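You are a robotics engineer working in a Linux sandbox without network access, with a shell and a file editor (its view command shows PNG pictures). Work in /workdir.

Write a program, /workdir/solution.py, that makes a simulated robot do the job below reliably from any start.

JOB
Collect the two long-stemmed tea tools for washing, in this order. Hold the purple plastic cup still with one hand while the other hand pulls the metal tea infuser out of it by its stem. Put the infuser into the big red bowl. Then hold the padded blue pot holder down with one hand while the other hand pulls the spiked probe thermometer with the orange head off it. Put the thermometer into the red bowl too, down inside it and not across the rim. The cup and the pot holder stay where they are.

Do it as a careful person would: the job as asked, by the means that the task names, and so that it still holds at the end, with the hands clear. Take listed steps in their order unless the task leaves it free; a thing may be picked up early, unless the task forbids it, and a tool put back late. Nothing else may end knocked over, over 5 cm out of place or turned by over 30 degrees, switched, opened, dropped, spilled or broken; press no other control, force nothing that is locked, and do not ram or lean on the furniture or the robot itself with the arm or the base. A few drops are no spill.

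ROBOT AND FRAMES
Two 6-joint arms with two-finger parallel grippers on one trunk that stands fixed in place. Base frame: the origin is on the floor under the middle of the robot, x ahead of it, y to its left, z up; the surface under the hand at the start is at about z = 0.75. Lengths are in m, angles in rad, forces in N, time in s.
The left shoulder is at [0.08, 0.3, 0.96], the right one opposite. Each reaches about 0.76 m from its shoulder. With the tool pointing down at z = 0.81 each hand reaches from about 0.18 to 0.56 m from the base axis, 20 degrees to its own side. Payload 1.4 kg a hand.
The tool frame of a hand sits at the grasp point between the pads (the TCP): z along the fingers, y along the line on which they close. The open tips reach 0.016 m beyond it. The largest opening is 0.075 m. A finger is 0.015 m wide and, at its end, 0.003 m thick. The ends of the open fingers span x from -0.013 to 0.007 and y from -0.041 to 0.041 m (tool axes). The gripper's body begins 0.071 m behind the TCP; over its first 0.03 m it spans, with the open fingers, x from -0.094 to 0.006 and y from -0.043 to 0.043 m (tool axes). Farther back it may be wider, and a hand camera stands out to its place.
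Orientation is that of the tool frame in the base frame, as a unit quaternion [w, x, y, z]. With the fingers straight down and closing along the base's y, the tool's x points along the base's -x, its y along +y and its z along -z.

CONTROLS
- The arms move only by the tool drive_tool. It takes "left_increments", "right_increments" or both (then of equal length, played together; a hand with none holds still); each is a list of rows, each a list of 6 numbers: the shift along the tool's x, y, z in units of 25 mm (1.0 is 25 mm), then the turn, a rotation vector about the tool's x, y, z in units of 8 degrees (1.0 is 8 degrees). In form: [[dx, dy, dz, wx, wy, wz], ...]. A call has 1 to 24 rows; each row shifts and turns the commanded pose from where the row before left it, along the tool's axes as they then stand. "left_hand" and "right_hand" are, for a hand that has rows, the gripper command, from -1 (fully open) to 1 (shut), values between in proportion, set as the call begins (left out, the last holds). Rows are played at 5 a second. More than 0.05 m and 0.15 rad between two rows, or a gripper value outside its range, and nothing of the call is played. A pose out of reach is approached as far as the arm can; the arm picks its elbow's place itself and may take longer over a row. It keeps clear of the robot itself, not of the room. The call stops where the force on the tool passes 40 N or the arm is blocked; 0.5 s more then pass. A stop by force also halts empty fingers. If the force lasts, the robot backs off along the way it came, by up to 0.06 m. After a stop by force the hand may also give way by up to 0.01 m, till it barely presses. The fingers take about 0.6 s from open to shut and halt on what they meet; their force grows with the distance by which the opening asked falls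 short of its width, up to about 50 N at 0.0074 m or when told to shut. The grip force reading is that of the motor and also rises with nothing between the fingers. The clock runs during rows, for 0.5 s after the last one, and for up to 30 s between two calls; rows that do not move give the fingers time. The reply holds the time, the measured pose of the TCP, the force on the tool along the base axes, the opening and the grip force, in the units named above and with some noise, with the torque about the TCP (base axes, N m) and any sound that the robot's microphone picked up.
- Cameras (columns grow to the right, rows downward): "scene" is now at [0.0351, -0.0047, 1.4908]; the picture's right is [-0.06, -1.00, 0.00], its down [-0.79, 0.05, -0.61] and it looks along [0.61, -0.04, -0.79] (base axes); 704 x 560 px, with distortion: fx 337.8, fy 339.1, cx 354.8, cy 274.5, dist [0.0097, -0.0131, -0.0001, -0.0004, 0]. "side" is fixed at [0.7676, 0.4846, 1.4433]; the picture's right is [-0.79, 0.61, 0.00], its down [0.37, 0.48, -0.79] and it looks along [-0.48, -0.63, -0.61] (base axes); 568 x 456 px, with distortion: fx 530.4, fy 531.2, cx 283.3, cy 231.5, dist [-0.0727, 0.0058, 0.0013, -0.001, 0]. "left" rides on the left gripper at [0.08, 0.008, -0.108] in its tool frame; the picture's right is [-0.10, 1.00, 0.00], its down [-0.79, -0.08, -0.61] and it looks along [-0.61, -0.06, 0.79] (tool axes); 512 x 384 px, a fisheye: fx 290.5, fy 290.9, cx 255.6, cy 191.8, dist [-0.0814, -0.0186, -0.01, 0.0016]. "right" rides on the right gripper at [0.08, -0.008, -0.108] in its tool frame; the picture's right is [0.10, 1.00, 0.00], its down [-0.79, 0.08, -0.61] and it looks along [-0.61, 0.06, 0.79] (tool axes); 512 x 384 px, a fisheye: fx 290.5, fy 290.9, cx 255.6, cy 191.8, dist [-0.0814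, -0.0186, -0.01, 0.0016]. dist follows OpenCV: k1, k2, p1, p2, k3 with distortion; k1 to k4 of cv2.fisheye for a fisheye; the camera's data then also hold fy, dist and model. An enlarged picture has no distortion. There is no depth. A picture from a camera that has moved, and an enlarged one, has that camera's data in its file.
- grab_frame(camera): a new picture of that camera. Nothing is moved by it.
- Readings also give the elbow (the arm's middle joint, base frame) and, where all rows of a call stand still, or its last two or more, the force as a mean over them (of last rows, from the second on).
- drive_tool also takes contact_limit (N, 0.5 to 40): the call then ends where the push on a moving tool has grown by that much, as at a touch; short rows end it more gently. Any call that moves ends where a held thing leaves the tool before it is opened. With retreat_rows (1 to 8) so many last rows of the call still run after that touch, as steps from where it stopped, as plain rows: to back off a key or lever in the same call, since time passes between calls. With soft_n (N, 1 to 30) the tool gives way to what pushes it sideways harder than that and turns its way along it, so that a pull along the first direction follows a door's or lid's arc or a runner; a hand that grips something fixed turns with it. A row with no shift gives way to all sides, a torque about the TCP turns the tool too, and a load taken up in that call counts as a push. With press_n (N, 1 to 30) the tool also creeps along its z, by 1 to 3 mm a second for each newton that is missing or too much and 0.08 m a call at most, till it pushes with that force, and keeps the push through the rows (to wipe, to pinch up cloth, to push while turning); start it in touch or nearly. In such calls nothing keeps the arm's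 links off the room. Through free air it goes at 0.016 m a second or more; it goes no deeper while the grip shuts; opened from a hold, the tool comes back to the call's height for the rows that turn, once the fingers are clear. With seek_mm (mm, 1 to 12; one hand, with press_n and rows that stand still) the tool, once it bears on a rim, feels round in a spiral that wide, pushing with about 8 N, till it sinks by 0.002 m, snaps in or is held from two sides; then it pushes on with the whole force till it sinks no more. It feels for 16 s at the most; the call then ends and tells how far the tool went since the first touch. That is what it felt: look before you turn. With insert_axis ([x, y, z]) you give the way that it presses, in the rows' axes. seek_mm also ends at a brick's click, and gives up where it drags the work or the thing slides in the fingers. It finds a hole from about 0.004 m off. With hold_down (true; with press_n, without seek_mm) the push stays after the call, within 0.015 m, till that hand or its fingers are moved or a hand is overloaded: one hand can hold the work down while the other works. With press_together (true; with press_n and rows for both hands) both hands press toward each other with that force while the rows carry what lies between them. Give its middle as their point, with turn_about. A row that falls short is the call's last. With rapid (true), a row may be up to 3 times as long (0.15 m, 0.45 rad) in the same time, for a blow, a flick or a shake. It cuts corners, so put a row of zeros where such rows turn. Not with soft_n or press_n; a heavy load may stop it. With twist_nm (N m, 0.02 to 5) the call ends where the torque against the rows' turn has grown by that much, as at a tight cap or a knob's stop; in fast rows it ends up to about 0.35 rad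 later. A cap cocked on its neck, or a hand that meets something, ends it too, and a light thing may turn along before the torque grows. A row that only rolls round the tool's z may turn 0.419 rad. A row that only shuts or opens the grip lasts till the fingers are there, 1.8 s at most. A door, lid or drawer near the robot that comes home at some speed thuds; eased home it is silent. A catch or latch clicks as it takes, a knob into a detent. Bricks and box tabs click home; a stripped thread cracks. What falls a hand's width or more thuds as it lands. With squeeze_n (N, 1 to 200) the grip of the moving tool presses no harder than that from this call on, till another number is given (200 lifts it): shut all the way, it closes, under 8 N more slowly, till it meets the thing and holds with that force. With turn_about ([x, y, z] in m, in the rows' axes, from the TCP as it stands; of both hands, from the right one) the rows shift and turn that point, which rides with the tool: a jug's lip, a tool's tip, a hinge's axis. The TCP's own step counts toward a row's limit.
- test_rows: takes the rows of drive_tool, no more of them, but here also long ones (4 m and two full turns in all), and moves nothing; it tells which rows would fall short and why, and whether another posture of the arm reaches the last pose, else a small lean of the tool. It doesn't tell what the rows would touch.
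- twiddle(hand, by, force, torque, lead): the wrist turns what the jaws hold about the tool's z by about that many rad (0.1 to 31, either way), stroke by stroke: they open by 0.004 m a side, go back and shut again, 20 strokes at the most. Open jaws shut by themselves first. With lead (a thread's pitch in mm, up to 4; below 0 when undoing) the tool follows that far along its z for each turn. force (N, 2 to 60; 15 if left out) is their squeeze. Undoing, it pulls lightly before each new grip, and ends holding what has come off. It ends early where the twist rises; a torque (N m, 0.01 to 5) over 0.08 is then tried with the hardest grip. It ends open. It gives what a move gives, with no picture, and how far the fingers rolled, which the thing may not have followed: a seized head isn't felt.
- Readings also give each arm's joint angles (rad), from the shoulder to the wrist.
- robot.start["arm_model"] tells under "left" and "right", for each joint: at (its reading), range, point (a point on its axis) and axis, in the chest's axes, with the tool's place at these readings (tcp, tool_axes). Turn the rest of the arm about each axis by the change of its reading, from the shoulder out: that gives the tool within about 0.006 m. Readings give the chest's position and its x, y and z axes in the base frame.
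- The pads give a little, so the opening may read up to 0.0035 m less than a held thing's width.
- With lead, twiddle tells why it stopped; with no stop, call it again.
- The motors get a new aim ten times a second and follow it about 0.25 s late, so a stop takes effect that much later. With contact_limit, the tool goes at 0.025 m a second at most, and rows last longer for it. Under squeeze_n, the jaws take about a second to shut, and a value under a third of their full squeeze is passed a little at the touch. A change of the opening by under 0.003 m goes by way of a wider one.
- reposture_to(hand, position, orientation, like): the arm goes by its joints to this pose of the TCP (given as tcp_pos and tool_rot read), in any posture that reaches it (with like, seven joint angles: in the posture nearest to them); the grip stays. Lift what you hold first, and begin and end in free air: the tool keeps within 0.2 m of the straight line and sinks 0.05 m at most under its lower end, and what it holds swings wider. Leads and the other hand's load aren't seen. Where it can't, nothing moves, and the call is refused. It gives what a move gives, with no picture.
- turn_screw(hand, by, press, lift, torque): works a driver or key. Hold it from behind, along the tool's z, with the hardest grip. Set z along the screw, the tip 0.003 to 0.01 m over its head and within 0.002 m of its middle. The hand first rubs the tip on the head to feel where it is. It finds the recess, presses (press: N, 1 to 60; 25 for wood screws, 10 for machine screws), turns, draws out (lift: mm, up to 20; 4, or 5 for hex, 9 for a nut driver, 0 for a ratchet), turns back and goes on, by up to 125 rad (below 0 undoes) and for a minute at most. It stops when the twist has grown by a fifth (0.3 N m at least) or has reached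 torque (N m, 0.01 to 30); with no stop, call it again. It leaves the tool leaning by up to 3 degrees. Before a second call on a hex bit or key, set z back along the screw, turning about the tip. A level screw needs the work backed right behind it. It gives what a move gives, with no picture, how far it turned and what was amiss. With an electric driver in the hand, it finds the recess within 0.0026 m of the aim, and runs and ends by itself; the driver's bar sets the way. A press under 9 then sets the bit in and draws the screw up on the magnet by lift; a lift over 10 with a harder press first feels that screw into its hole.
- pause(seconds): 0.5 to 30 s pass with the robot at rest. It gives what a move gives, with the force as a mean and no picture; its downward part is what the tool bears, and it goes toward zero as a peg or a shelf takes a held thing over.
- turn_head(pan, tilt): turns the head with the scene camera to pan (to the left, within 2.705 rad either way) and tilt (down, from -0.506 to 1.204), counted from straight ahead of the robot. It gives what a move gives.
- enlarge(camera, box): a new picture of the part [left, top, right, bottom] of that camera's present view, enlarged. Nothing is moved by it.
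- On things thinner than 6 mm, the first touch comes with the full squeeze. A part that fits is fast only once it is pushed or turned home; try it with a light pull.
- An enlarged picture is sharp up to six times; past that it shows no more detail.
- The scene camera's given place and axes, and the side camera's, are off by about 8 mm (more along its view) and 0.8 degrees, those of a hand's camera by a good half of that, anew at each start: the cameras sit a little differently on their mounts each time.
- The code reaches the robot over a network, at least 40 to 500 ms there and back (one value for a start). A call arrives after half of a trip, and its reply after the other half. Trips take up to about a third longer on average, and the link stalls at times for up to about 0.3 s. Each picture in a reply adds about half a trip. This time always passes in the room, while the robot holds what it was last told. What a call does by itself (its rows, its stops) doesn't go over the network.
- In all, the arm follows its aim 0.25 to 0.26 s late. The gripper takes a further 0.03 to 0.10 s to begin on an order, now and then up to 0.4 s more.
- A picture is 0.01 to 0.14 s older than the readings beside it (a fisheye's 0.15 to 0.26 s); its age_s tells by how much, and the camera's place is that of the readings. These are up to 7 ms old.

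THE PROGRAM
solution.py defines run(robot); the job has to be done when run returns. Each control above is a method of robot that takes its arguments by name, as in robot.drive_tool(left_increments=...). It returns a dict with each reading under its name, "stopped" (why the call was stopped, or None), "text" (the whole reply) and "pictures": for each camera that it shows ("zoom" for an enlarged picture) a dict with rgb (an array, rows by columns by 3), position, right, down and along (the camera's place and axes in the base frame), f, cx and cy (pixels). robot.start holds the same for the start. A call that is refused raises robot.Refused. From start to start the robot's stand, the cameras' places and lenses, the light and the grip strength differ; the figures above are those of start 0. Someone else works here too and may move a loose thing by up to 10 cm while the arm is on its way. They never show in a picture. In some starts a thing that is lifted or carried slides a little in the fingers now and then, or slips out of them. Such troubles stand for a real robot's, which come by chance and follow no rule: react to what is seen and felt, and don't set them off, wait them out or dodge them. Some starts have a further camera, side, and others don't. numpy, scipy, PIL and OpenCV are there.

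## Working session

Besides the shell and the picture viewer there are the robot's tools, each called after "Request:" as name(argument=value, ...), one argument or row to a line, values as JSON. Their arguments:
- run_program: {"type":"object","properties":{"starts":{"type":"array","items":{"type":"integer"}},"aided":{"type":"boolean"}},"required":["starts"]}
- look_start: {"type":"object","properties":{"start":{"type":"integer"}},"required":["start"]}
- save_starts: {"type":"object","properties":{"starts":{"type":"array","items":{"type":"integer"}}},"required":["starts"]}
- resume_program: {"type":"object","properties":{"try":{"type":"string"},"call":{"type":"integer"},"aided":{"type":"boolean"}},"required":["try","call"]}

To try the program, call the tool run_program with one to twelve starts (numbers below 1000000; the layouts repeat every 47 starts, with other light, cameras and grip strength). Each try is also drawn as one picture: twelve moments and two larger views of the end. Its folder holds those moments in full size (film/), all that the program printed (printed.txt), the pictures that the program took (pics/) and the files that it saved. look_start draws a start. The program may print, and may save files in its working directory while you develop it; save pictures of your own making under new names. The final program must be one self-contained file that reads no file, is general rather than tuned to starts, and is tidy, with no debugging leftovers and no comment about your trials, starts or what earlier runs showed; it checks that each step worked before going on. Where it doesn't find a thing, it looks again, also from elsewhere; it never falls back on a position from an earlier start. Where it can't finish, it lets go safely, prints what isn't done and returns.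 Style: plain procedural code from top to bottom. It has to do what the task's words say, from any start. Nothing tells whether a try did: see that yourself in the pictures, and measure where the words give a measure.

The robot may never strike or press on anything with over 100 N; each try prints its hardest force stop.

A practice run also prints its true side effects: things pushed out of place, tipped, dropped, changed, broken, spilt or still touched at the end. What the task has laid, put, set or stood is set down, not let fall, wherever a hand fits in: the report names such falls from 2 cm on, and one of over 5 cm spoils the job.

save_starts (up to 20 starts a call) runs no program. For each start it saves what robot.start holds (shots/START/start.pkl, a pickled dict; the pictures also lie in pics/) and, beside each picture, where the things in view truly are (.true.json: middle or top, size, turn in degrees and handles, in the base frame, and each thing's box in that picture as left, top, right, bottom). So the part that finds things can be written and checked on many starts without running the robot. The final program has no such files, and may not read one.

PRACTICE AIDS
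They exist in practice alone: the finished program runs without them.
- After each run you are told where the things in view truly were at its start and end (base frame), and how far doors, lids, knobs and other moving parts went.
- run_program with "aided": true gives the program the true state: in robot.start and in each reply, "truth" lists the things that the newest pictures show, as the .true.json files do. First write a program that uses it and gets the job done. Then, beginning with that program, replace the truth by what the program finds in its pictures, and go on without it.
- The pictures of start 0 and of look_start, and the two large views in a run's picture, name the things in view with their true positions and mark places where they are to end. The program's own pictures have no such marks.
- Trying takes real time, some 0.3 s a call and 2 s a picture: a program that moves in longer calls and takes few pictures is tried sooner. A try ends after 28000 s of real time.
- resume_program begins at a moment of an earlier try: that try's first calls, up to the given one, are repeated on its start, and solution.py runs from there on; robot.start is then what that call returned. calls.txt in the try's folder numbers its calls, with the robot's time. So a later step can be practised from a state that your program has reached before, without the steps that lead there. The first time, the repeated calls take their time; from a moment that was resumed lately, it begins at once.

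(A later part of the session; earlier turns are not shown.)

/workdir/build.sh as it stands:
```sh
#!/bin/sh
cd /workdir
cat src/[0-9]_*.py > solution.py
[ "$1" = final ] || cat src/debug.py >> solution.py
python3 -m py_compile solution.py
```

```bash
cd /workdir && cat src/4_see.py
```

```text
# ---------------------------------------------------------------- cameras

def to_pixels(picture, Q):
    """Pixels of points given in the camera's axes."""
    if picture.get('model') == 'fisheye':
        r = np.hypot(Q[:, 0], Q[:, 1]) + 1e-12
        a = np.minimum(np.arctan2(r, Q[:, 2]), 1.15)
        xy = Q[:, :2] * (a * np.polyval(np.r_[picture['dist'][::-1], 1], a * a) / r)[:, None]
    else:
        xy = Q[:, :2] / np.maximum(Q[:, 2:], 0.02)
    return xy * [picture['f'], picture.get('fy', picture['f'])] + [picture['cx'], picture['cy']]


def to_rays(picture, uv):
    xy = (np.atleast_2d(uv) - np.array([picture['cx'], picture['cy']])) / [picture['f'], picture.get('fy', picture['f'])]
    r = np.linalg.norm(xy, axis=1) + 1e-12
    a = np.arctan(r)
    if picture.get('model') == 'fisheye':
        t = np.linspace(0, 1.15, 400)
        a = np.interp(r, t * np.polyval(np.r_[picture['dist'][::-1], 1], t * t), t)
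    return np.column_stack([xy * (np.sin(a) / r)[:, None], np.cos(a)])


def camera_axes(picture):
    return np.array([picture['right'], picture['down'], picture['along']], float)


def viewpoint(picture, x=None):
    """Where the camera of a picture truly was, and its axes as rows."""
    x = S['x'] if x is None else x
    if picture['camera'] == 'scene':
        error = x[SLOT['scene']]
        return picture['position'] + error[:3], camera_axes(picture) @ turn(error[3:]).T
    eye = S['eye'][picture['camera']]
    p, R = true_chain(picture['camera'], joints(picture['camera']), x)[:2]
    return p + R @ eye['position'], eye['axes'] @ R.T


def project(picture, points):
    position, axes = viewpoint(picture)
    return to_pixels(picture, (np.atleast_2d(points) - position) @ axes.T)


def on_plane(picture, uv, z):
    position, axes = viewpoint(picture)
    rays = to_rays(picture, uv) @ axes
    return position + rays * ((z - position[2]) / np.minimum(rays[:, 2], -1e-3))[:, None]


def silhouette(picture, points):
    """Mask of the convex hull of points."""
    mask = np.zeros(picture['rgb'].shape[:2], np.uint8)
    position, axes = viewpoint(picture)
    Q = (points - position) @ axes.T
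    Q = Q[Q[:, 2] > 0.35 * np.linalg.norm(Q, axis=1)]
    if len(Q) > 2:
        cv2.fillConvexPoly(mask, cv2.convexHull(to_pixels(picture, Q).round().astype(np.int32)), 1)
    return mask


def skin(spheres):
    directions = np.vstack([np.eye(3), -np.eye(3), lathe([(0.82, -0.57), (0.82, 0.57)], 6)])
    return (spheres[:, None, :3] + spheres[:, None, 3:] * directions).reshape(-1, 3)


def grown(mask, pixels):
    return cv2.dilate(mask, cv2.getStructuringElement(cv2.MORPH_ELLIPSE, (2 * pixels + 1,) * 2))


def hidden(picture):
    """Mask of what the arms cover, and of the picture's border."""
    mask = np.ones(picture['rgb'].shape[:2], np.uint8)
    mask[1:-1, 1:-1] = 0
    for hand in OTHER:
        groups = parts(hand, joints(hand), S['now'][hand + '_gripper_width'])
        own = hand == picture['camera']
        for spheres in groups[:3] + groups[8:] if own else groups:
            mask |= silhouette(picture, skin(spheres + [0, 0, 0, 0 if own else 0.008]))
    if picture.get('model') == 'fisheye':
        v, u = np.indices(mask.shape)
        mask[np.hypot(u - picture['cx'], v - picture['cy']) > 0.93 * picture['f']] = 1
    return grown(mask, 2)


def colour_masks(picture):
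    g = np.log(cv2.GaussianBlur(picture['rgb'].astype(np.float32), (0, 0), 0.9) + 6)
    a, b = g[..., 0] - g[..., 1], g[..., 2] - g[..., 1]
    masks = {'purple': (a > 0.1) & (b > 0.2), 'red': a > 0.65, 'blue': (a < -0.1) & (b > 0.22)}
    return {k: cv2.morphologyEx(m.astype(np.uint8), cv2.MORPH_OPEN, np.ones((3, 3), np.uint8)) for k, m in masks.items()}


def blobs(mask):
    n, labels, stats, _ = cv2.connectedComponentsWithStats(mask)
    return [(labels == k).astype(np.uint8) for k in np.argsort(-stats[:, 4]) if k > 0 and stats[k, 4] > 40]


def take(robot, camera, box=None):
    reply = robot.grab_frame(camera=camera) if box is None else robot.enlarge(camera=camera, box=box)
    picture = dict(reply['pictures'][camera if box is None else 'zoom'], camera=camera)
    return dict(picture, colours=colour_masks(picture))


def find_eye(hand, picture):
    """The camera's place in the tool frame, from where the edges of the open fingers lie in its picture."""
    p, R = read_pose(hand)
    position, axes = (picture['position'] - p) @ R, camera_axes(picture) @ R
    corners = np.array([[0.0072, 0.0392, 0.0161], [0.0097, 0.043, -0.0146], [0.0098, 0.0579, -0.0514],
                        [-0.0038, 0.0372, 0.0155], [-0.0464, 0.0392, -0.033]])
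    edges = [(corners[a] * [1, s, 1], corners[b] * [1, s, 1], n) for s in (1, -1)
             for a, b, n in ((0, 1, 12), (1, 2, 16), (0, 3, 5), (3, 4, 18))]
    points = np.vstack([a + np.outer((np.arange(n) + 0.5) / n, b - a) for a, b, n in edges])
    ahead = points + np.vstack([np.tile(0.001 * unit(b - a), (n, 1)) for a, b, n in edges])
    along = to_pixels(picture, (ahead - position) @ axes.T) - to_pixels(picture, (points - position) @ axes.T)
    along /= np.linalg.norm(along, axis=1)[:, None]
    g = cv2.GaussianBlur(np.log(picture['rgb'].astype(np.float32) + 12), (0, 0), 1.2)
    g = np.dstack([g.mean(2), 3 * (g[..., 0] - g[..., 1]), 2 * (g[..., 1] - g[..., 2])])
    slopes = cv2.Sobel(g, cv2.CV_32F, 1, 0), cv2.Sobel(g, cv2.CV_32F, 0, 1)
    for step, n in ((0.0012, 14), (0.0003, 6)):
        trials = position + (np.indices((2 * n + 1,) * 3).reshape(3, -1).T - n) * step
        uv = to_pixels(picture, (points - trials[:, None]).reshape(-1, 3) @ axes.T).reshape(len(trials), -1, 2)
        gx, gy = [cv2.remap(s, uv.astype(np.float32), None, cv2.INTER_LINEAR) for s in slopes]
        across = np.linalg.norm(gx * along[:, 1:] - gy * along[:, :1], axis=2)
        position = trials[np.sqrt(across).mean(1).argmax()]
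    return {'position': position, 'axes': axes}


# ---------------------------------------------------------------- the estimate

def shape_at(name, x=None):
    values = (S['x'] if x is None else x)[SLOT[name]]
    return SHAPE[name] @ turn([0, 0, values[3]]).T + values[:3]


def beyond(rays, points):
    """By what angle each ray passes outside the silhouette of a convex set of points."""
    w = unit(rays.mean(0))
    e = unit(np.cross(w, [0.8, 0.5, 0.1]))
    flat = points @ np.array([e, np.cross(w, e)]).T / np.maximum(points @ w, 1e-3)[:, None]
    hull = points[cv2.convexHull(flat.astype(np.float32), returnPoints=False)[:, 0]]
    normals = np.cross(hull, np.roll(hull, -1, 0))
    normals *= (-np.sign(normals @ points.mean(0)) / (np.linalg.norm(normals, axis=1) + 1e-15))[:, None]
    return (rays @ normals.T).max(1)


def outlines(picture, names):
    """For each thing, rays along the free outline of the blobs that lie about where it is expected."""
    expected = {name: silhouette(picture, shape_at(name)) for name in names}
    covered, found = hidden(picture), {}
    for name in names:
        near, mask = grown(expected[name], 36), np.zeros_like(covered)
        rivals = [m for other, m in expected.items() if other != name and COLOUR[other] == COLOUR[name]]
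        for blob in blobs(picture['colours'][COLOUR[name]]):
            if (blob & near).sum() > 0.5 * blob.sum() and all((blob & m).sum() <= (blob & expected[name]).sum() for m in rivals):
                mask |= blob
        if mask.sum() <= max(100, 0.15 * (expected[name] > covered).sum()):
            continue
        if name == 'head' and (unit(viewpoint(picture)[0] - place(name)[0])[2] < 0.42
                               or (expected[name] & covered).sum() > 0.6 * expected[name].sum()):
            continue
        uv = np.vstack(cv2.findContours(mask, cv2.RETR_EXTERNAL, cv2.CHAIN_APPROX_NONE)[0])[:, 0]
        rays = to_rays(picture, uv)
        keep = (beyond(rays, rays) * picture['f'] > -2.5) & (covered[uv[:, 1], uv[:, 0]] == 0)
        if name != 'head':
            keep &= grown(picture['colours']['purple' if name == 'bowl' else 'red'], 4)[uv[:, 1], uv[:, 0]] == 0
        if keep.sum() > 50:
            found[name] = rays[keep][::1 + keep.sum() // 60]
    return found


def loosened(P, name, amount):
    """The covariance after a thing may have been moved, or an arm may have bent otherwise, by some amount."""
    P = P.copy()
    spread = ARM_DRIFT if name in OTHER else np.array([0.03, 0.03, 0.003, 0.3])
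    P[SLOT[name], SLOT[name]] += np.diag(amount * spread) ** 2
    return P


def reset(name, values, spread):
    """Forgets what was known of a part of the estimate."""
    where = np.arange(len(S['x']))[name if isinstance(name, slice) else SLOT[name]]
    S['x'][where], S['P'][where, :], S['P'][:, where] = values, 0, 0
    S['P'][where, where] = np.square(spread)


def fit(picture, seen, P):
    """The estimate that best fits both the outlines and what was known: its cost, values, covariance and misfits."""
    position = viewpoint(picture)[0]
    sigma = np.concatenate([np.full(len(rays), np.hypot(0.7 / picture['f'], ROUGH[name] / np.linalg.norm(place(name)[0] - position)))
                            for name, rays in seen.items()])
    share = np.concatenate([np.full(len(rays), 12 / len(rays)) for rays in seen.values()])
    free = np.concatenate([np.arange(len(P))[SLOT[name]] for name in [picture['camera'], *seen]])

    def misfit(x):
        position, axes = viewpoint(picture, x)
        return (np.concatenate([beyond(rays, (shape_at(name, x) - position) @ axes.T) for name, rays in seen.items()])
                + 0.8 / picture['f']) / sigma

    x, known = S['x'].copy(), np.linalg.inv(P)
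    for scale in (40, 20, 10, 5, 3, 2, 1.5, 1.5, 1.5):
        r, J = misfit(x), np.zeros((len(sigma), len(x)))
        for k in free:
            J[:, k] = (misfit(x + 1e-4 * np.eye(len(x))[k]) - r) / 1e-4
        weight = share / (1 + (r / scale) ** 2) / max(1, scale / 5)
        H = known + J.T @ (J * weight[:, None])
        x += np.linalg.solve(H, known @ (S['x'] - x) - J.T @ (weight * r))
    r = misfit(x)
    cost = (x - S['x']) @ known @ (x - S['x']) + 2.25 * share @ np.log1p(r * r / 2.25)
    pieces = np.split(np.abs(r), np.cumsum([len(rays) for rays in seen.values()])[:-1])
    return cost, x, np.linalg.inv(H), {name: np.median(piece) for name, piece in zip(seen, pieces)}


def absorb(picture, names, needed=()):
    """Refines the estimate with a picture, allowing that things were moved; returns the things that it showed."""
    hand = picture['camera']
    if hand in OTHER:
        reset(slice(SLOT[hand].stop - 6, SLOT[hand].stop), 0, ARM_SPREAD[-6:])
        S['P'] = loosened(S['P'], hand, 0.2 + 0.8 * min(1, np.linalg.norm(joints(hand) - S['looked'][hand])))
        S['looked'][hand] = joints(hand)
    seen = outlines(picture, names)
    while seen and set(needed) <= set(seen):
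        P = S['P']
        for name in seen:
            P = loosened(P, name, 0.02)
        best = fit(picture, seen, P)
        for _ in range(2):
            if best[0] < 16 + 8 * len(seen):
                break
            trials = [(fit(picture, seen, loosened(P, name, 1)), name) for name in seen]
            result, name = min(trials, key=lambda trial: trial[0][0])
            if result[0] > best[0] - 14:
                break
            best, P = result, loosened(P, name, 1)
        worst = max(best[3], key=best[3].get)
        if best[3][worst] < 2:
            S['x'], S['P'] = best[1:3]
            break
        del seen[worst]
    update_lying()
    return list(seen)


def update_lying():
    if S['infuser'] == 'cup':
        S['lying']['infuser'] = moved(INFUSER, place('cup')[0] + 0.004 * UP, turn([0, -np.pi / 2, 0]))
    if S['thermometer'] == 'out':
        S['lying']['thermometer'] = moved(THERMOMETER, place('head')[0] + 0.0085 * UP, place('head')[1])


def things():
    return ['cup', 'bowl', 'pad'] + ['head'] * (S['thermometer'] == 'out')


def layout():
    return np.array([place(name)[0] for name in things()])


def look(robot, hand, target):
    """Takes in what a hand's camera sees. It is Trouble if the target is not there or things have been moved."""
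    before = layout()
    if target not in absorb(take(robot, hand), [name for name in things() if name != 'pad'], [target]):
        raise Trouble('the %s is not where it was' % target)
    if np.linalg.norm(layout() - before, axis=1).max() > 0.028:
        raise Trouble('things have been moved')


def line_contrast(picture, start, direction):
    """How much a line on the table stands out from what lies beside it."""
    points = start + np.outer(np.linspace(0.045, 0.13, 20), direction)
    g = np.log(cv2.GaussianBlur(picture['rgb'].astype(np.float32), (0, 0), 0.7) + 10)
    middle, one, two = [cv2.remap(g, project(picture, points + side * np.cross(UP, direction)).astype(np.float32)[None],
                                  None, cv2.INTER_LINEAR)[0] for side in (0, 0.006, -0.006)]
    return np.median(np.minimum(np.linalg.norm(middle - one, axis=1), np.linalg.norm(middle - two, axis=1)))


def spot(picture, name):
    """Looks over the whole table for a thing by its colour and size, and puts the estimate there if it was elsewhere."""
    height, smallest, largest = {'cup': (0.05, 0.002, 0.016), 'bowl': (0.07, 0.012, 0.08), 'pad': (0.01, 0.005, 0.05),
                                 'head': (0.008, 0.0007, 0.0045)}[name]
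    for blob in blobs(picture['colours'][COLOUR[name]]):
        P = on_plane(picture, cv2.convexHull(cv2.findNonZero(blob))[:, 0], FOOT[name] + height)[:, :2].astype(np.float32)
        centre, sides, angle = cv2.minAreaRect(P)
        if not (smallest < cv2.contourArea(P) < largest and 0.15 < centre[0] < 1 and abs(centre[1]) < 0.7):
            continue
        if name in S['found'] and (blob & grown(silhouette(picture, shape_at(name)), 3)).sum() > 0.8 * blob.sum():
            return
        if name == 'head':
            middle = np.r_[centre, FOOT[name] + height]
            headings = [angle + 90 * (sides[0] < sides[1]) + back + off for back in (0, 180) for off in range(-8, 9)]
            angle = max(headings, key=lambda heading: line_contrast(picture, middle, level(heading)))
        reset(name, [*centre, FOOT[name], np.radians(angle)], [0.04, 0.04, 0.002, 0.2])
        S['found'].add(name)
        return


def table_picture(robot):
    """An enlarged picture of the part of the table that the arms reach."""
    overview = S['overview']
    uv = project(overview, np.array([[x, y, TABLE] for x in (0.27, 0.88) for y in (-0.42, 0.42)]))
    size = np.array(overview['rgb'].shape[1::-1]) - 1
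    return take(robot, 'scene', [int(v) for v in np.r_[np.clip(uv.min(0), 0, size), np.clip(uv.max(0), 0, size)]])


def survey(robot):
    picture = table_picture(robot)
    for name in things():
        spot(picture, name)
    return absorb(picture, [name for name in things() if name in S['found']])


def face(robot, pan, tilt):
    note(robot.turn_head(pan=pan, tilt=tilt))
    reset('scene', 0, SCENE_SPREAD)
    S['overview'] = take(robot, 'scene')
```

```bash
cd /workdir && cat src/5_job.py src/debug.py
```

```text
# ---------------------------------------------------------------- the infuser

def find_things(robot):
    """Finds the things with the head camera, from other directions too if need be."""
    for pan, tilt in ((0, 0.92), (0.4, 0.85), (-0.4, 0.85), (0, 0.7)):
        face(robot, pan, tilt)
        if len(survey(robot)) == len(things()):
            return
        for name in things():
            spot(S['overview'], name)
    if not S['found'] >= set(things()):
        raise Trouble('not found: ' + ', '.join(sorted(set(things()) - S['found'])))


def cup_pose(heading, pitch, height, back=0.0):
    return place('cup')[0] + height * UP - (0.012 + back) * level(heading), frame(heading, pitch)


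def stem_pose(heading, pitch, up=0.0):
    R = frame(heading, pitch)
    return place('cup')[0] + (0.004 + STEM_GRIP + up) * UP - 0.009 * R[:, 2], R


def plan_pull(near=None):
    """How the left hand holds the cup and how the right hand takes the stem, so that both fit."""
    def cost(v):
        q, total = effort('left', *cup_pose(*v[:3]))
        total += effort('left', *cup_pose(*v[:3], 0.03), q, 0.003)[1] / 2
        left, holding = parts('left', q, OPEN), body('left', q, 0.066)
        gaps, q = [room(np.vstack(left[:2]), ['cup', 'infuser']), room(np.vstack(left[2:]))], None
        for up in (0, 0.04, 0.07, 0.11):
            q, value = effort('right', *stem_pose(*v[3:], up), q, 0.08 * up)
            total += value / (3 if up else 1)
            right = parts('right', q, 0.005 if up else 0.016)
            gaps += [room(np.vstack(right[2:]), ['infuser']), gap(np.vstack(right), holding if up else np.vstack(left))]
        return total + penalty(gaps) + 4 * (v[2] - 0.05) + 0.002 * v[3]

    v, value = search(cost, [(-110, -35), (12, 38), (0.05, 0.068), (0, 90), (-2, 9)], 300 if near is None else 100, near)
    print('plan_pull', v.round(3), round(value, 2))
    return v


def view_cup(robot, hand):
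    """A look at the cup from well within the arm's reach, which shows how the wrist is off."""
    heading = heading_of(place('cup')[0] - S['model'][hand]['point'][1])
    travel(robot, hand, place('cup')[0] + 0.23 * UP - 0.2 * level(heading), frame(heading, 50))
    look(robot, hand, 'cup')


def load(hand, name):
    """Notes that a tool, which lay at a known place, now rides in a hand."""
    p, R = pose(hand)
    S['load'][hand] = moved(S['lying'].pop(name), -p @ R, R.T)
    S[name] = hand
    del S['exit'][hand]


def pull_infuser(robot):
    """The left hand waits beside the cup, the right one comes round the stem, the left holds, the right pulls."""
    for hand, opening in (('right', 0.04), ('left', OPEN)):
        open_to(robot, hand, opening)
        view_cup(robot, hand)
    plan = plan_pull()
    p, R = cup_pose(*plan[:3], 0.06)
    travel(robot, 'left', p + 0.01 * UP, R)
    look(robot, 'left', 'cup')
    plan = plan_pull(plan)
    travel(robot, 'right', *stem_pose(*plan[3:], 0.055))
    look(robot, 'left', 'cup')
    S['exit']['right'] = 0.03, 0.06 * UP
    straight(robot, 'right', *stem_pose(*plan[3:], 0.006))
    look(robot, 'right', 'cup')
    straight(robot, 'right', *stem_pose(*plan[3:]), within=0.003)
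    open_to(robot, 'right', 0.016)

    S['exit']['left'] = OPEN, 0.012 * UP - 0.055 * level(plan[0])
    straight(robot, 'left', *cup_pose(*plan[:3], 0.028))
    look(robot, 'left', 'cup')
    straight(robot, 'left', *cup_pose(*plan[:3]), within=0.004)
    width = grip(robot, 'left', 9)
    print('cup width', width)
    if not 0.052 < width < 0.072:
        raise Trouble('the cup is not in the grip')
    S['P'] = loosened(S['P'], 'cup', 0.1)
    look(robot, 'right', 'cup')
    straight(robot, 'right', *stem_pose(*plan[3:]), within=0.004)
    width = grip(robot, 'right', 40)
    print('stem width', width)
    if not 0.002 < width < 0.02:
        raise Trouble('the stem is not in the grip')
    take(robot, 'right')
    load('right', 'infuser')
    p, R = pose('right')
    straight(robot, 'right', p + 0.12 * UP, R, within=0.022)
    take(robot, 'right')
    park(robot, 'left')


# ---------------------------------------------------------------- the thermometer

def press_pose(u, v, heading, pitch, roll, up=0.0):
    foot, axes = place('pad')
    R = frame(heading, pitch, roll)
    corner = min((R @ [x, 0, 0.016] for x in (-0.011, 0.007)), key=lambda point: point[2])
    return foot + axes @ [u, v, PAD_TOP + up] - corner, R


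def head_pose(pitch, up=0.0):
    foot, axes = place('head')
    R = frame(heading_of(axes[:, 0]), pitch)
    return foot + (0.008 - 0.3 * up) * axes[:, 0] + (0.002 + up - (R @ [0.007, 0, 0.016])[2]) * UP, R


def plan_lift():
    """Where the right hand presses on the pot holder and how the left hand takes the thermometer."""
    def cost(v):
        q, total = effort('right', *press_pose(*v[:5]))
        total += effort('right', *press_pose(*v[:5], 0.05), q)[1]
        right = parts('right', q, 0)
        gaps = [room(np.vstack(right[:2]), ['pad', 'table']) - 0.006, room(np.vstack(right[2:])) - 0.004]
        for up in (0, 0.04):
            q, value = effort('left', *head_pose(v[5], up))
            total += value
            left = parts('left', q, 0.05)
            gaps += [room(np.vstack(left[2:])), gap(np.vstack(left), np.vstack(right)) - 0.01]
        gaps.append(gap(S['lying']['thermometer'] + [0, 0, 0.04, 0], np.vstack(right)) - 0.006)
        return total + penalty(gaps) + 3e-4 * (v[5] - 80) ** 2 + 2e-4 * (v[3] - 85) ** 2 + 20 * (v[0] ** 2 + v[1] ** 2)

    radial = heading_of(place('pad')[0] - S['model']['right']['point'][1])
    v, value = search(cost, [(-0.062, 0.062), (-0.062, 0.062), (radial - 60, radial + 60), (45, 90), (-140, 140), (72, 88)], 450)
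    print('plan_lift', v.round(3), round(value, 2))
    return v[:5], v[5]


def hold_pad(robot, press):
    """Sets the shut fingertips on the pot holder and lets the joints' aims lead as far as a push of 5 N needs."""
    open_to(robot, 'right', 0)
    travel(robot, 'right', *press_pose(*press, 0.07))
    before = layout()
    absorb(take(robot, 'right'), things())
    if 'pad' not in survey(robot) or np.linalg.norm(layout() - before, axis=1).max() > 0.02:
        raise Trouble('things have been moved')
    S['exit']['right'] = None, 0.05 * UP
    straight(robot, 'right', *press_pose(*press, 0.008), within=0.006)
    p, R = press_pose(*press)
    q = line('right', p, R)[-1]
    _, _, points, axes = true_chain('right', q)
    drive(robot, 'right', [q, q + np.insert(np.cross(axes, p - points) @ (-5 * UP) / STIFFNESS, 2, 0)], 0.004, free=False)
    off = pose('right')[0] - p
    print('press', off.round(4), S['slack']['right'].round(3), S['now']['right_ft_force'])
    if off[2] < -0.009 or np.linalg.norm(off) > 0.02:
        raise Trouble('the pot holder is not held down')


def lift_thermometer(robot):
    press, pitch = plan_lift()
    hold_pad(robot, press)
    open_to(robot, 'left', 0.05)
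    for up in (0.09, 0.035):
        travel(robot, 'left', *head_pose(pitch, up))
        look(robot, 'left', 'head')
    S['exit']['left'] = 0.05, head_pose(pitch, 0.05)[0] - head_pose(pitch)[0]
    straight(robot, 'left', *head_pose(pitch), within=0.003)
    width = grip(robot, 'left', 30)
    print('head width', width)
    if not 0.012 < width < 0.033:
        raise Trouble('the thermometer is not in the grip')
    S['P'] = loosened(S['P'], 'head', 0.1)
    absorb(take(robot, 'left'), ['head'])
    p, R = head_pose(pitch, 0.05)
    load('left', 'thermometer')
    straight(robot, 'left', p, R)
    take(robot, 'left')
    print('press after', pose('right')[0] - press_pose(*press)[0], S['now']['right_ft_force'])
    park(robot, 'right')


# ---------------------------------------------------------------- the bowl

def own_frame(spheres, shape):
    """Origin and axes of a tool's shape, given its spheres somewhere else."""
    a, b = shape[:, :3] - shape[:, :3].mean(0), spheres[:, :3] - spheres[:, :3].mean(0)
    R = Rotation.align_vectors(b, a)[0].as_matrix()
    return spheres[:, :3].mean(0) - R @ shape[:, :3].mean(0), R


def resting(shape, heading, slope, aside):
    """Origin and axes of a tool that lies at a slope in the bowl, as low as it can."""
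    R = turn([0, 0, np.radians(heading)]) @ turn([0, -np.radians(slope), 0])
    spheres = moved(shape, aside * R[:, 1], R)
    shifts = np.outer(np.linspace(-0.1, 0.0, 101), level(heading))
    r = np.linalg.norm(spheres[:, :2] + shifts[:, None, :2], axis=2)
    wall = np.interp(r + 0.7 * spheres[:, 3], *BOWL_INSIDE.T, right=1)
    heights = (wall + 0.8 * spheres[:, 3] - spheres[:, 2]).max(1)
    return place('bowl')[0] + aside * R[:, 1] + shifts[heights.argmin()] + heights.min() * UP, R


def lay_pose(hand, shape, heading, slope, aside, lean, up=0.0):
    origin, R = resting(shape, heading, slope, aside)
    held_at, held_axes = own_frame(S['load'][hand], shape)
    across = held_axes[:, 0]
    upward = unit(across[2] * across - UP)
    tool = R @ turn([np.radians(lean), 0, 0]) @ np.array([across, np.cross(upward, across), upward])
    return origin + up * UP - min(0.003 + 0.3 * up, 0.01) * level(heading) - tool @ held_at, tool


def lay_in_bowl(robot, name, shape, slopes, opening):
    hand = S[name]

    def cost(v):
        q, total = effort(hand, *lay_pose(hand, shape, *v))
        groups = parts(hand, q, opening)
        q, value = effort(hand, *lay_pose(hand, shape, *v, 0.07), q)
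        gaps = [room(np.vstack(groups[:-1])) - 0.004, room(body(hand, q)), room(groups[-1], ['bowl', 'table'])]
        return total + value + penalty(gaps) + 0.01 * (v[1] - slopes[0]) + 2e-4 * v[3] ** 2 + 500 * v[2] ** 2

    v, value = search(cost, [(-180, 180), slopes, (-0.015, 0.015), (-25, 25)])
    print('lay', v.round(3), round(value, 2))
    travel(robot, hand, *lay_pose(hand, shape, *v, 0.11))
    look(robot, hand, 'bowl')
    straight(robot, hand, *lay_pose(hand, shape, *v, 0.04), step=0.012)
    look(robot, hand, 'bowl')
    S['exit'][hand] = None, 0.07 * UP
    straight(robot, hand, *lay_pose(hand, shape, *v, 0.014), within=0.005)
    for up in np.arange(0.004, -0.02, -0.006):
        p, R = lay_pose(hand, shape, *v, up)
        drive(robot, hand, line(hand, p, R), 0.004, free=False)
        print('   lower', round(up, 3), (pose(hand)[0] - p).round(4), S['now'][hand + '_ft_force'])
        if pose(hand)[0][2] - p[2] > 0.005:
            break
    drive(robot, hand, [joints(hand)], free=False)
    take(robot, hand)
    S['lying'][name] = moved(S['load'].pop(hand), *pose(hand))
    S[name] = 'bowl'
    open_to(robot, hand, opening)
    take(robot, hand)
    back_out(robot, hand)
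    take(robot, hand)
    park(robot, hand)


# ---------------------------------------------------------------- the job

def begin(robot):
    start = robot.start
    S.update(joints={}, chest=np.array(start['chest position']), x=np.zeros(52), P=np.eye(52), load={}, lying={}, exit={},
             found=set(), infuser='cup', thermometer='out', slack={hand: np.zeros(7) for hand in OTHER},
             model={hand: {key: np.array(value, float) for key, value in start['arm_model'][hand].items()} for hand in OTHER})
    note(start)
    S['levers'] = {hand: jacobian(p, points, axes)[:3] for hand in OTHER for p, _, points, axes in [chain(hand, joints(hand))]}
    S['eye'] = {hand: find_eye(hand, start['pictures'][hand]) for hand in OTHER}
    S['looked'] = {hand: joints(hand) for hand in OTHER}
    for hand in OTHER:
        reset(hand, 0, ARM_SPREAD)
        p, R = pose(hand)
        drive(robot, hand, [posture(hand, p + 0.07 * UP, R)[0], park_posture(hand)])


def next_step(robot):
    if S['infuser'] == 'cup':
        pull_infuser(robot)
    elif S['infuser'] in OTHER:
        lay_in_bowl(robot, 'infuser', INFUSER, (12, 30), 0.026)
    elif S['infuser'] != 'bowl':
        raise Trouble('the infuser is lost')
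    elif S['thermometer'] == 'out':
        survey(robot)
        lift_thermometer(robot)
    else:
        lay_in_bowl(robot, 'thermometer', THERMOMETER, (11, 14), 0.04)


def recover(robot):
    for name in ('infuser', 'thermometer'):
        if S[name] in OTHER and S['now'][S[name] + '_gripper_width'] < 0.002:
            take(robot, S[name])
            del S['load'][S[name]]
            S[name] = 'out'
    for hand in OTHER:
        back_out(robot, hand)
    for hand in OTHER:
        if hand not in S['load']:
            park(robot, hand)
    find_things(robot)


def run(robot):
    begin(robot)
    find_things(robot)
    troubles = 0
    while S['thermometer'] != 'bowl' and troubles < 3:
        try:
            next_step(robot)
        except Trouble as trouble:
            print('TROUBLE', trouble)
            troubles += 1
            recover(robot)
    table_picture(robot)


# ================= development hooks =================
import pickle as _pk, time as _time, traceback as _tb
_LOG = []; _STATES = {}; _last = [None]
import copy as _copy
def _snap():
    return _copy.deepcopy({k: v for k, v in S.items() if k not in ('now', 'overview', 'truth', 'fits') and not k.startswith('picture')})
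class _Rec:
    def __init__(self, robot):
        self._r = robot; self.start = robot.start; self.Refused = robot.Refused; self.n = 0
    def __getattr__(self, name):
        f = getattr(self._r, name)
        def g(**k):
            _last[0] = _snap(); r = f(**k); self.n += 1; S['n'] = self.n
            for t in r.get('truth') or []:
                o = S.get('truth', {}).get(t['name'])
                if o and 'centre' in t and t['name'] in ('purple plastic cup', 'popcorn bowl', 'pot holder') and np.linalg.norm(np.subtract(t['centre'], o['centre'])) > 0.004: print('   [%d] TRUTH MOVED' % self.n, t['name'], o['centre'], t['centre'])
            if 'heard' in r.get('text', ''): print('   [%d]' % self.n, [l for l in r['text'].split('\n') if 'heard' in l])
            if r.get('truth'): S['truth'] = {**S.get('truth', {}), **{t['name']: t for t in r['truth'] if 'centre' in t}}
            if r.get('stopped'): print('   [%d] STOPPED' % self.n, r['stopped'])
            _LOG.append((name, k, dict(r)))
            _STATES[self.n - 1] = _last[0]; _last[0] = None
            return r
        return g
_absorb = absorb
_fit = fit
def fit(picture, seen, P):
    r = _fit(picture, seen, P); S['fits'].append((round(r[0]), {k: round(float(v), 1) for k, v in r[3].items()})); return r
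def absorb(picture, names, *a):
    S['fits'] = []; x0 = S['x'].copy(); t = _time.process_time()
    h = picture['camera']; p0 = pose(h)[0] if h != 'scene' else 0
    r = _absorb(picture, names, *a)
    d = {n: (1000 * (S['x'] - x0)[SLOT[n]][:3]).round().astype(int).tolist() for n in r}
    print('   [%s] %s' % (S.get('n'), h), 'dtcp', (1000 * (pose(h)[0] - p0)).round().tolist() if h != 'scene' else '', d, S['fits'][:1], len(S['fits']), S['fits'][-1:] if len(S['fits']) > 1 else '')
    return r
_straight = straight
def straight(robot, hand, p, R, **k):
    n0 = S.get('n')
    _straight(robot, hand, p, R, **k)
    a, b = pose(hand)
    print('   [%s-%s] straight %s' % (n0 + 1, S.get('n'), hand), p.round(3), 'err', (1000 * (a - p)).round(1), np.degrees(turn_vector(b @ R.T)).round(1), 'room %.3f gap %.3f' % (room(np.vstack(parts(hand, joints(hand), 0.03)[2:8])), gap(body('left'), body('right'))))
_next = next_step
def next_step(robot):
    print('STEP at call', S.get('n'), S['infuser'], S['thermometer'], 't', S['now']['t']); _next(robot)
_run = run
def run(robot):
    np.set_printoptions(suppress=True, linewidth=200)
    try:
        _run(_Rec(robot))
    except Exception:
        print(_tb.format_exc())
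    print('cpu', _time.process_time(), 'est', {n: S['x'][SLOT[n]].round(4).tolist() for n in ('cup', 'bowl', 'pad', 'head')})
    _pk.dump((dict(robot.start), _LOG, _STATES), open('log.pkl', 'wb'))
```

```bash
cd /workdir && ./build.sh && cat dev/fake.py && (time D='[6,2,0,-6,2,0]' python3 dev/fake.py 1 0) 2>&1 | tail -60
```

```text
"""kinematic stand-in with flat-colour pictures, to catch coding and planning errors"""
import pickle,sys,time,glob,copy,numpy as np,cv2
from scipy.spatial.transform import Rotation
src=''.join(open(f).read() for f in sorted(glob.glob('/workdir/src/[0-9]_*.py')))
def module(debug=False):
    g={};exec(compile(src+(open('/workdir/src/debug.py').read().replace("_pk.dump(","(lambda *a:0)(").replace("open('log.pkl', 'wb')","0") if debug else ''),'solution.py','exec'),g);return g
class Fake:
    class Refused(Exception):pass
    def __init__(s,n,seed,move=None):
        s.T=T=module();s.start=st=pickle.load(open(f'/workdir/shots/{n}/start.pkl','rb'));S=s.S=T['S'];rng=np.random.default_rng(seed)
        S.update(now=dict(st),chest=np.array(st['chest position']),x=np.zeros(len(T['SLOT']) and max(v.stop for v in T['SLOT'].values())),load={},lying={},infuser='cup',thermometer='out',model={h:{k:np.array(v,float) for k,v in st['arm_model'][h].items()} for h in('left','right')})
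        S['joints']={};T['note'](S['now']);S['levers']={h:T['jacobian'](p,a,b)[:3] for h in('left','right') for p,_,a,b in[T['chain'](h,T['joints'](h))]}
        S['eye']={h:T['find_eye'](h,st['pictures'][h]) for h in('left','right')}
        cup=np.array([(0.61,0.05),(0.66,0.15),(0.61,0.15),(0.66,0.10),(0.61,0.10)][n%5]);SL=T['SLOT']
        for h in('left','right'):S['x'][SL[h]][:9]=rng.normal(size=9)*T['ARM_SPREAD'][:9]*0.7
        import os
        if os.environ.get('D'):
            d=np.radians(eval(os.environ['D']));S['x'][SL['left']][3:6]=d[:3];S['x'][SL['right']][3:6]=d[3:]
        S['x'][SL['scene']]=rng.normal(size=6)*T['SCENE_SPREAD']*0.6
        S['x'][SL['cup']]=[*cup,0.75,0];S['x'][SL['bowl']]=[*(cup+[-0.16,-0.2]),0.754,0]
        S['x'][SL['pad']]=[*(cup+[-0.191,0.019]),0.75,0];S['x'][SL['head']]=[*(cup+[-0.18,0.064]),0.762,-np.pi/2]
        s.move=move;T['update_lying']();s.n=0;s.worst={};s.head=(0,0.92)
    def reply(s,**k): return dict(copy.copy(s.S['now']),**{'stopped':None,'text':'','pictures':{},**k})
    def turn_head(s,pan,tilt): s.head=pan,tilt;return s.reply()
    def pause(s,seconds): return s.reply()
    def drive_tool(s,**k):
        T,S=s.T,s.S;s.n+=1
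        for h in('left','right'):
            rows=k.get(h+'_increments')
            if rows is None:continue
            assert 1<=len(rows)<=24
            if h+'_hand' in k:
                w=(1-k[h+'_hand'])/2*0.075;p,R=T['pose'](h)
                if h in S['load'] and w>S['now'][h+'_gripper_width']:
                    nm='infuser' if S['infuser']==h else 'thermometer';S['lying'][nm]=T['moved'](S['load'].pop(h),p,R);S[nm]='bowl';print('   FAKE release',nm,'gap to bowl %.4f'%T['room'](S['lying'][nm],['infuser','thermometer','table']))
                if 'squeeze_n' in k and w==0:
                    for nm,P,ww in(('cup',T['place']('cup')[0]+[0,0,0.06],0.063),('infuser',T['place']('cup')[0]+[0,0,0.112],0.004),('thermometer',T['place']('head')[0]+[0,0,0.016],0.026)):
                        if np.linalg.norm(P-p)<0.025:
                            w=ww;print('   FAKE grip',nm,((P-p)@R*1000).round(1))
                            if nm!='cup':S['load'][h]=T['moved'](S['lying'].pop(nm),-p@R,R.T);S[nm]=h
                S['now'][h+'_gripper_width']=w
            q=T['joints'](h);slack=s.__dict__.setdefault(h,np.zeros(7));aim=q+slack;p,R=T['chain'](h,aim)[:2]
            for r in rows:
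                r=np.array(r);assert np.linalg.norm(r[:3])*0.025<=0.05 and np.linalg.norm(r[3:])*np.radians(8)<=0.15
                p=p+R@r[:3]*0.025;R=R@T['turn'](r[3:]*np.radians(8))
                for it in range(8):
                    a,A,pts,ax=T['chain'](h,aim);J=np.vstack([np.cross(ax,a-pts).T,0.2*ax.T])
                    aim=aim+np.insert(np.linalg.solve(J.T@J+1e-6*np.eye(6),J.T@np.r_[p-a,0.2*T['turn_vector'](R@A.T)]),2,0)
                b=T['friction_band'](h,q);q0=q;q=np.clip(q,aim-b,aim+b)
                if h=='right' and S['now'][h+'_gripper_width']<0.001 and T['parts'](h,q,0)[0][:,2].min()<0.762:q=q0
                if h in S['load'] and T['room'](T['parts'](h,q,0)[-1],['table','cup','pad'])<-0.002 and T['pose'](h)[0][2]>T['true_chain'](h,q)[0][2]:q=q0
                S['now'][h+'_joint angles']=q.round(3);S['joints'][h]=q;a,A=T['chain'](h,q)[:2];S['now'][h+'_tcp_pos']=a;S['now'][h+'_tool_rot']=np.roll(Rotation.from_matrix(A).as_quat(),1)
                g=T['parts'](h,q,S['now'][h+'_gripper_width']);o=T['body'](T['OTHER'][h])
                for nm,v in(('body',T['room'](np.vstack(g[2:8]))),('fingers',T['room'](np.vstack(g[:2]),['cup','infuser','thermometer','pad','table'])),('hands',T['gap'](np.vstack(g),o)),('bend',q[3]-T['limits'](h,T['true_chain'](h,q)[2])[0][3])):
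                    if v<s.worst.get((h,nm),(1,))[0]:s.worst[h,nm]=(round(float(v),4),s.n)
            s.__dict__[h]=aim-q
            if s.move:
                nm,d=s.move;P=T['place'](nm)[0]
                if np.linalg.norm(T['pose'](h)[0]-P)<0.17:
                    for m in(['pad','head'] if nm=='pad' else [nm]):S['x'][T['SLOT'][m]][:2]+=d
                    T['update_lying']();s.move=None;print('   FAKE moved',nm,d)
        return s.reply()
    def draw(s,pic,cam):
        T,S=s.T,s.S;pic=dict(pic,camera=cam);im=np.zeros(pic['rgb'].shape,np.uint8);im[:]=(110,85,75);pos=T['viewpoint'](pic)[0]
        it=[(9,T['shape_at']('pad'),(50,90,200)),(np.linalg.norm(T['place']('cup')[0]-pos),T['shape_at']('cup'),(90,50,120)),(np.linalg.norm(T['place']('bowl')[0]-pos),T['shape_at']('bowl'),(200,60,40))]
        if S['thermometer']=='out':
            d=np.linalg.norm(T['place']('head')[0]-pos);it+=[(d,T['shape_at']('head'),(200,60,40)),(d,T['skin'](S['lying']['thermometer'][-12:]),(150,150,150))]
        for h in('left','right'):
            g=T['parts'](h,T['joints'](h),S['now'][h+'_gripper_width'])
            it+=[(np.linalg.norm(x[:,:3].mean(0)-pos),T['skin'](x),(40,40,40)) for x in(g[:3]+g[8:] if h==cam else g)]
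        for d,P,c in sorted(it,key=lambda x:-x[0]):im[cv2.erode(T['silhouette'](pic,P),np.ones((2,2),np.uint8))>0]=c
        pic['rgb']=im;del pic['camera'];return pic
    def scene(s):
        R=s.T['frame'](np.degrees(s.head[0]),np.degrees(s.head[1]))
        return dict(rgb=np.zeros((560,704,3),np.uint8),position=np.array([0.035,0,1.49]),right=-R[:,1],down=R[:,0],along=R[:,2],f=338.,cx=352.,cy=280.)
    def grab_frame(s,camera): return s.reply(pictures={camera:s.draw(s.scene() if camera=='scene' else s.start['pictures'][camera],camera)})
    def enlarge(s,camera,box):
        c=s.scene();k=704/(box[2]-box[0]);c.update(f=338*k,cx=(352-box[0])*k,cy=(280-box[1])*k,rgb=np.zeros((int((box[3]-box[1])*k),704,3),np.uint8))
        return s.reply(pictures={'zoom':s.draw(c,camera)})
if __name__=='__main__':
    mv=(sys.argv[3],np.array(sys.argv[4:6],float)) if len(sys.argv)>3 else None
    f=Fake(int(sys.argv[1]),int(sys.argv[2]),mv);module(True)['run'](f);print(f.worst)
TROUBLE the right hand cannot reach that far
   [34] scene dtcp  {'cup': [1, 10, 1], 'bowl': [-1, 0, 0], 'pad': [0, -1, 0], 'head': [7, 16, 0]} [(8, {'cup': 0.3, 'bowl': 0.2, 'pad': 0.1, 'head': 0.3})] 1 
STEP at call 34 cup out t 0.0
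   [37] right dtcp [0.0, 1.0, 1.0] {'cup': [-2, 0, 1], 'bowl': [0, 0, 0], 'head': [-1, 0, 0]} [(10, {'cup': 0.3, 'bowl': 0.2, 'head': 0.5})] 1 
   [40] left dtcp [0.0, -0.0, -2.0] {'cup': [0, 1, 0], 'bowl': [0, 0, 0]} [(5, {'cup': 0.3, 'bowl': 0.3})] 1 
plan_pull [-66.602  23.834   0.06   39.896   0.278] 2.58
   [42] left dtcp [-2.0, -0.0, 2.0] {'cup': [2, 0, -1], 'bowl': [0, 0, 0]} [(7, {'cup': 0.4, 'bowl': 0.3})] 1 
plan_pull [-66.602  24.221   0.061  39.896   1.379] 2.56
   [44] left dtcp [0.0, 0.0, -0.0] {'cup': [0, 0, 0], 'bowl': [0, 0, 0]} [(4, {'cup': 0.4, 'bowl': 0.3})] 1 
   [45-45] straight right [0.65  0.145 0.865] err [-0.1  0.2 -0. ] [0. 0. 0.] room 0.010 gap 0.037
   [46] right dtcp [-4.0, 0.0, -1.0] {'cup': [1, 0, 0]} [(6, {'cup': 0.4})] 1 
   [47-47] straight right [0.651 0.146 0.859] err [-0.7 -0.8  0.1] [-0. -0. -0.] room 0.006 gap 0.035
   [49-49] straight left [0.642 0.188 0.812] err [-0. -0. -0.] [-0.  0.  0.] room 0.011 gap 0.018
   [50] left dtcp [-0.0, 1.0, 0.0] {'cup': [0, 0, 0], 'bowl': [0, 0, 0]} [(9, {'cup': 0.8, 'bowl': 0.3})] 1 
   [51-51] straight left [0.653 0.162 0.812] err [-0.  0.  0.] [ 0. -0. -0.] room 0.011 gap 0.001
   FAKE grip cup [-3.5 -0.5 10.8]
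cup width 0.063
   [53] right dtcp [0.0, 0.0, -1.0] {'cup': [0, 0, 0]} [(3, {'cup': 0.3})] 1 
   [54-54] straight right [0.652 0.145 0.859] err [-0.6 -0.4  0.1] [ 0. -0. -0.] room 0.006 gap 0.000
   FAKE grip infuser [1.4 1.  4.3]
stem width 0.004
   [57-57] straight right [0.651 0.145 0.979] err [-0. -0.  0.] [ 0. -0.  0.] room 0.027 gap 0.015
STEP at call 61 right out t 0.0
lay [ 68.861  25.762   0.    -10.782] 0.2
   [63] right dtcp [2.0, -1.0, 3.0] {'cup': [0, 0, 0], 'bowl': [0, 0, 0], 'head': [-1, 0, 1]} [(10, {'cup': 0.5, 'bowl': 0.3, 'head': 0.4})] 1 
   [64-64] straight right [ 0.508 -0.028  0.871] err [-0. -0. -0.] [-0.  0. -0.] room 0.030 gap 0.287
   [65] right dtcp [1.0, 0.0, 0.0] {'bowl': [0, 0, 0]} [(2, {'bowl': 0.2})] 1 
   [66-66] straight right [ 0.508 -0.025  0.845] err [ 0. -0. -0.] [0. 0. 0.] room 0.030 gap 0.294
   lower 0.004 [-0.0005 -0.001   0.0032] [-1.1, -1.0, -0.5]
   lower -0.002 [-0.0011 -0.0027  0.0092] [-1.1, -1.0, -0.5]
   FAKE release infuser gap to bowl -0.0009
STEP at call 75 bowl out t 0.0
   [76] scene dtcp  {'cup': [-1, 1, 0], 'bowl': [0, 0, 0], 'pad': [0, 0, 0], 'head': [0, -1, 0]} [(8, {'cup': 0.3, 'bowl': 0.2, 'pad': 0.1, 'head': 0.4})] 1 
plan_lift [ -0.062  -0.012  20.282  56.362 -89.661  79.378] 0.32
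   [80] right dtcp [-0.0, -3.0, 1.0] {'cup': [0, 0, 0], 'pad': [0, 0, 0], 'head': [1, 0, 0]} [(12, {'cup': 0.4, 'pad': 0.2, 'head': 0.3})] 1 
   [81] scene dtcp  {'cup': [0, 0, 0], 'bowl': [0, 0, 0], 'pad': [0, 0, 0]} [(4, {'cup': 0.4, 'bowl': 0.2, 'pad': 0.0})] 1 
   [82-82] straight right [0.395 0.159 0.783] err [ 0. -0. -0.] [-0. -0.  0.] room 0.030 gap 0.099
press [0.    0.    0.004] [ 0.004  0.056  0.     0.026  0.035 -0.045  0.015] [-1.1, -1.0, -0.5]
   [86] left dtcp [1.0, -1.0, -1.0] {'cup': [-1, 0, 0], 'bowl': [0, 0, 0], 'head': [0, 0, 0]} [(9, {'cup': 0.6, 'bowl': 0.2, 'head': 0.2})] 1 
   [88] left dtcp [0.0, -0.0, -0.0] {'cup': [0, 0, 0], 'bowl': [0, 0, 0], 'head': [0, 0, 0]} [(10, {'cup': 0.5, 'bowl': 0.2, 'head': 0.3})] 1 
   [89-89] straight left [0.478 0.205 0.781] err [-0.  0. -0.] [-0. -0. -0.] room 0.030 gap 0.032
   FAKE grip thermometer [ 8.5 -0.3  1.5]
head width 0.026
   [91] left dtcp [-0.0, 0.0, 0.0] {} [] 0 
   [92-92] straight left [0.478 0.22  0.831] err [ 0. -0.  0.] [-0. -0.  0.] room 0.030 gap 0.054
press after [0.00008025 0.00005643 0.00405846] [-1.1, -1.0, -0.5]
STEP at call 96 bowl left t 0.0
lay [-35.36   11.     -0.015  -3.523] 0.47
   [98] left dtcp [-1.0, 1.0, 0.0] {'cup': [0, 0, 0], 'bowl': [0, 0, 0]} [(8, {'cup': 0.6, 'bowl': 0.2})] 1 
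   [99-99] straight left [ 0.447 -0.029  0.866] err [ 0.  -0.   0.1] [-0. -0.  0.] room 0.030 gap 0.260
   [100] left dtcp [0.0, 0.0, 0.0] {'cup': [0, 0, 0], 'bowl': [0, 0, 0]} [(11, {'cup': 0.8, 'bowl': 0.2})] 1 
   [101-104] straight left [ 0.45  -0.031  0.84 ] err [-0.5  0.4  6.5] [-0. -0. -0.] room 0.030 gap 0.262
   lower 0.004 [-0.0029  0.0021  0.0165] [-0.4, 0.8, -0.4]
   FAKE release thermometer gap to bowl -0.0015
cpu 41.121382285 est {'cup': [0.6563, 0.1508, 0.7509, 0.0337], 'bowl': [0.5009, -0.0491, 0.7543, 0.6592], 'pad': [0.4675, 0.1684, 0.7498, 0.0064], 'head': [0.4782, 0.2131, 0.7621, 4.7234]}
{('left', 'body'): (0.01, 38), ('left', 'fingers'): (0.0124, 72), ('left', 'hands'): (-0.0028, 32), ('left', 'bend'): (0.0086, 16), ('right', 'body'): (0.0013, 8), ('right', 'fingers'): (0.0325, 61), ('right', 'hands'): (-0.0016, 34), ('right', 'bend'): (-0.0004, 27)}

real	0m40.197s
user	0m40.576s
sys	0m0.596s
```

```bash
cd /workdir && cat dev/replay.py dev/pics.py dev/r1.py dev/st.py; ls runs
```

```text
"""feeds a logged try to the estimator; overlays for chosen calls"""
import pickle,sys,glob,numpy as np,cv2
from PIL import Image
np.set_printoptions(suppress=True,linewidth=200,precision=3)
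src=''.join(open(f).read() for f in sorted(glob.glob('/workdir/src/[0-9]_*.py')))+open('/workdir/src/debug.py').read()
exec(compile(src,'solution.py','exec'),globals())
def overlay(pic,k=2,arms=True):
    im=cv2.resize((255*(pic['rgb']/255.)**0.6).astype(np.uint8),None,fx=k,fy=k,interpolation=cv2.INTER_CUBIC)
    pos,ax=viewpoint(pic)
    def dots(P,c):
        Q=(P-pos)@ax.T;Q=Q[Q[:,2]>0.4*np.linalg.norm(Q,axis=1)]
        for u,v in (to_pixels(pic,Q)+0.5)*k-0.5:cv2.circle(im,(int(round(u)),int(round(v))),1,c,-1)
    for n in things():dots(shape_at(n),(0,255,0))
    for s in S['lying'].values():dots(s[:,:3],(255,255,255))
    if arms:
      for h in OTHER:
        g=parts(h,joints(h),S['now'][h+'_gripper_width'])
        for x,c in zip(g[:3]+[g[4]]+g[8:],[(255,255,0),(255,128,0),(0,255,255),(255,0,255),(255,255,255)]):
            if h!=pic['camera'] or arms>1:dots(x[:,:3],c)
    for n,r in outlines(pic,things()).items():
        for u,v in (to_pixels(pic,r)+0.5)*k-0.5:cv2.circle(im,(int(round(u)),int(round(v))),2,(255,0,0) if n=='cup' else (0,0,255),-1)
    return im
def replay(run,upto=999,each=None):
    st,log=pickle.load(open(f'/workdir/runs/{run}/log.pkl','rb'))[:2]
    class R0: start=st
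    d=globals()['drive'];globals()['drive']=lambda *a,**k:0
    begin(R0);globals()['drive']=d
    for i,(n,k,r) in enumerate(log[:upto],1):
        S['n']=i
        if 'left_tcp_pos' in r:note(r)
        if n=='turn_head':reset('scene',0,SCENE_SPREAD)
        if n=='drive_tool' and 'squeeze_n' in k and k.get('right_hand')==1 and S['infuser']=='cup' and r['right_gripper_width']>0.002:S['exit']['right']=0;load('right','infuser')
        elif n=='drive_tool' and 'squeeze_n' in k and k.get('left_hand')==1 and 0.02<r['left_gripper_width']<0.035 and S['thermometer']=='out':S['exit']['left']=0;load('left','thermometer')
        elif n=='drive_tool':
            for h in OTHER:
                if h in S['load'] and k.get(h+'_hand',1)<1:
                    nm='infuser' if S['infuser']==h else 'thermometer';S['lying'][nm]=moved(S['load'].pop(h),*pose(h));S[nm]='bowl'
        if n in('grab_frame','enlarge'):
            pic=dict(r['pictures']['zoom' if n=='enlarge' else k['camera']],camera=k['camera']);pic['colours']=colour_masks(pic)
            if k['camera']=='scene':
                if n=='grab_frame':S['overview']=pic;continue
                for nm in things():spot(pic,nm)
                absorb(pic,things())
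            else:absorb(pic,[x for x in things() if x!='pad'])
            if each:each(i,pic)
if __name__=='__main__':
    want=[int(a) for a in sys.argv[2:]];ims=[]
    replay(sys.argv[1],max(want),lambda i,pic:i in want and ims.append(overlay(pic)))
    H=max(i.shape[0] for i in ims);W=max(i.shape[1] for i in ims);c=2 if len(ims)>1 else 1
    M=np.zeros((H*((len(ims)+c-1)//c),W*c,3),np.uint8)
    for j,im in enumerate(ims):M[j//c*H:j//c*H+im.shape[0],j%c*W:j%c*W+im.shape[1]]=im
    Image.fromarray(M).save('/workdir/dev/m.png')
import pickle,sys,numpy as np,cv2
from PIL import Image
ims=[]
for a in sys.argv[2:]:
    run,calls=a.split(':');st,log=pickle.load(open(f'/workdir/runs/{run}/log.pkl','rb'))[:2]
    for c in calls.split(','):
        p=list(log[int(c)-1][2]['pictures'].values())[-1];im=(255*(p['rgb']/255.)**0.65).astype(np.uint8)
        k=min(512/im.shape[1],384/im.shape[0]);im=cv2.resize(im,None,fx=k,fy=k,interpolation=cv2.INTER_AREA);o=np.zeros((384,512,3),np.uint8);o[:im.shape[0],:im.shape[1]]=im
        cv2.putText(o,run+':'+c,(3,14),0,0.5,(255,255,0),1);ims.append(o)
c=int(sys.argv[1]);ims+=[ims[0]*0]*(-len(ims)%c)
Image.fromarray(np.vstack([np.hstack(ims[i:i+c]) for i in range(0,len(ims),c)])).save('/workdir/dev/m.png')
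import sys;A=sys.argv[1:];sys.argv=sys.argv[:1]
__name__='x'
exec(open('/workdir/dev/replay.py').read())
for run in A:
    print(run);S.clear();replay(run)
    print({h:(np.degrees(S['x'][SLOT[h]][:6]).round(1),(1000*S['x'][SLOT[h]][6:9]).round()) for h in OTHER})
"""load the program's state before a call of a logged try"""
import sys;_A=sys.argv;sys.argv=sys.argv[:1]
__name__='x'
exec(open('/workdir/dev/replay.py').read());sys.argv=_A
_cache={}
def state(run,call):
    if run not in _cache:_cache[run]=pickle.load(open(f'/workdir/runs/{run}/log.pkl','rb'))
    st,log,states=_cache[run];S.clear();S.update(_copy.deepcopy(states[call-1]));S['now']=st
    for n,k,r in log[:call-1]:
        if 'left_tcp_pos' in r:S['now']=r
    S.setdefault('joints',{});note(S['now']);return log
def logged(run,call):
    n,k,r=_cache[run][1][call-1];pic=dict(r['pictures']['zoom' if n=='enlarge' else k['camera']],camera=k['camera']);pic['colours']=colour_masks(pic);return pic
002_start0
003_start0
004_start1
004_start5
005_start1
005_start3
006_start10
006_start6
006_start9
007_start0
007_start1
008_start0
008_start1
008_start2
009_start2
010_start2
011_start0
011_start1
011_start2
012_start2
013_start2
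013_start3
013_start4
```

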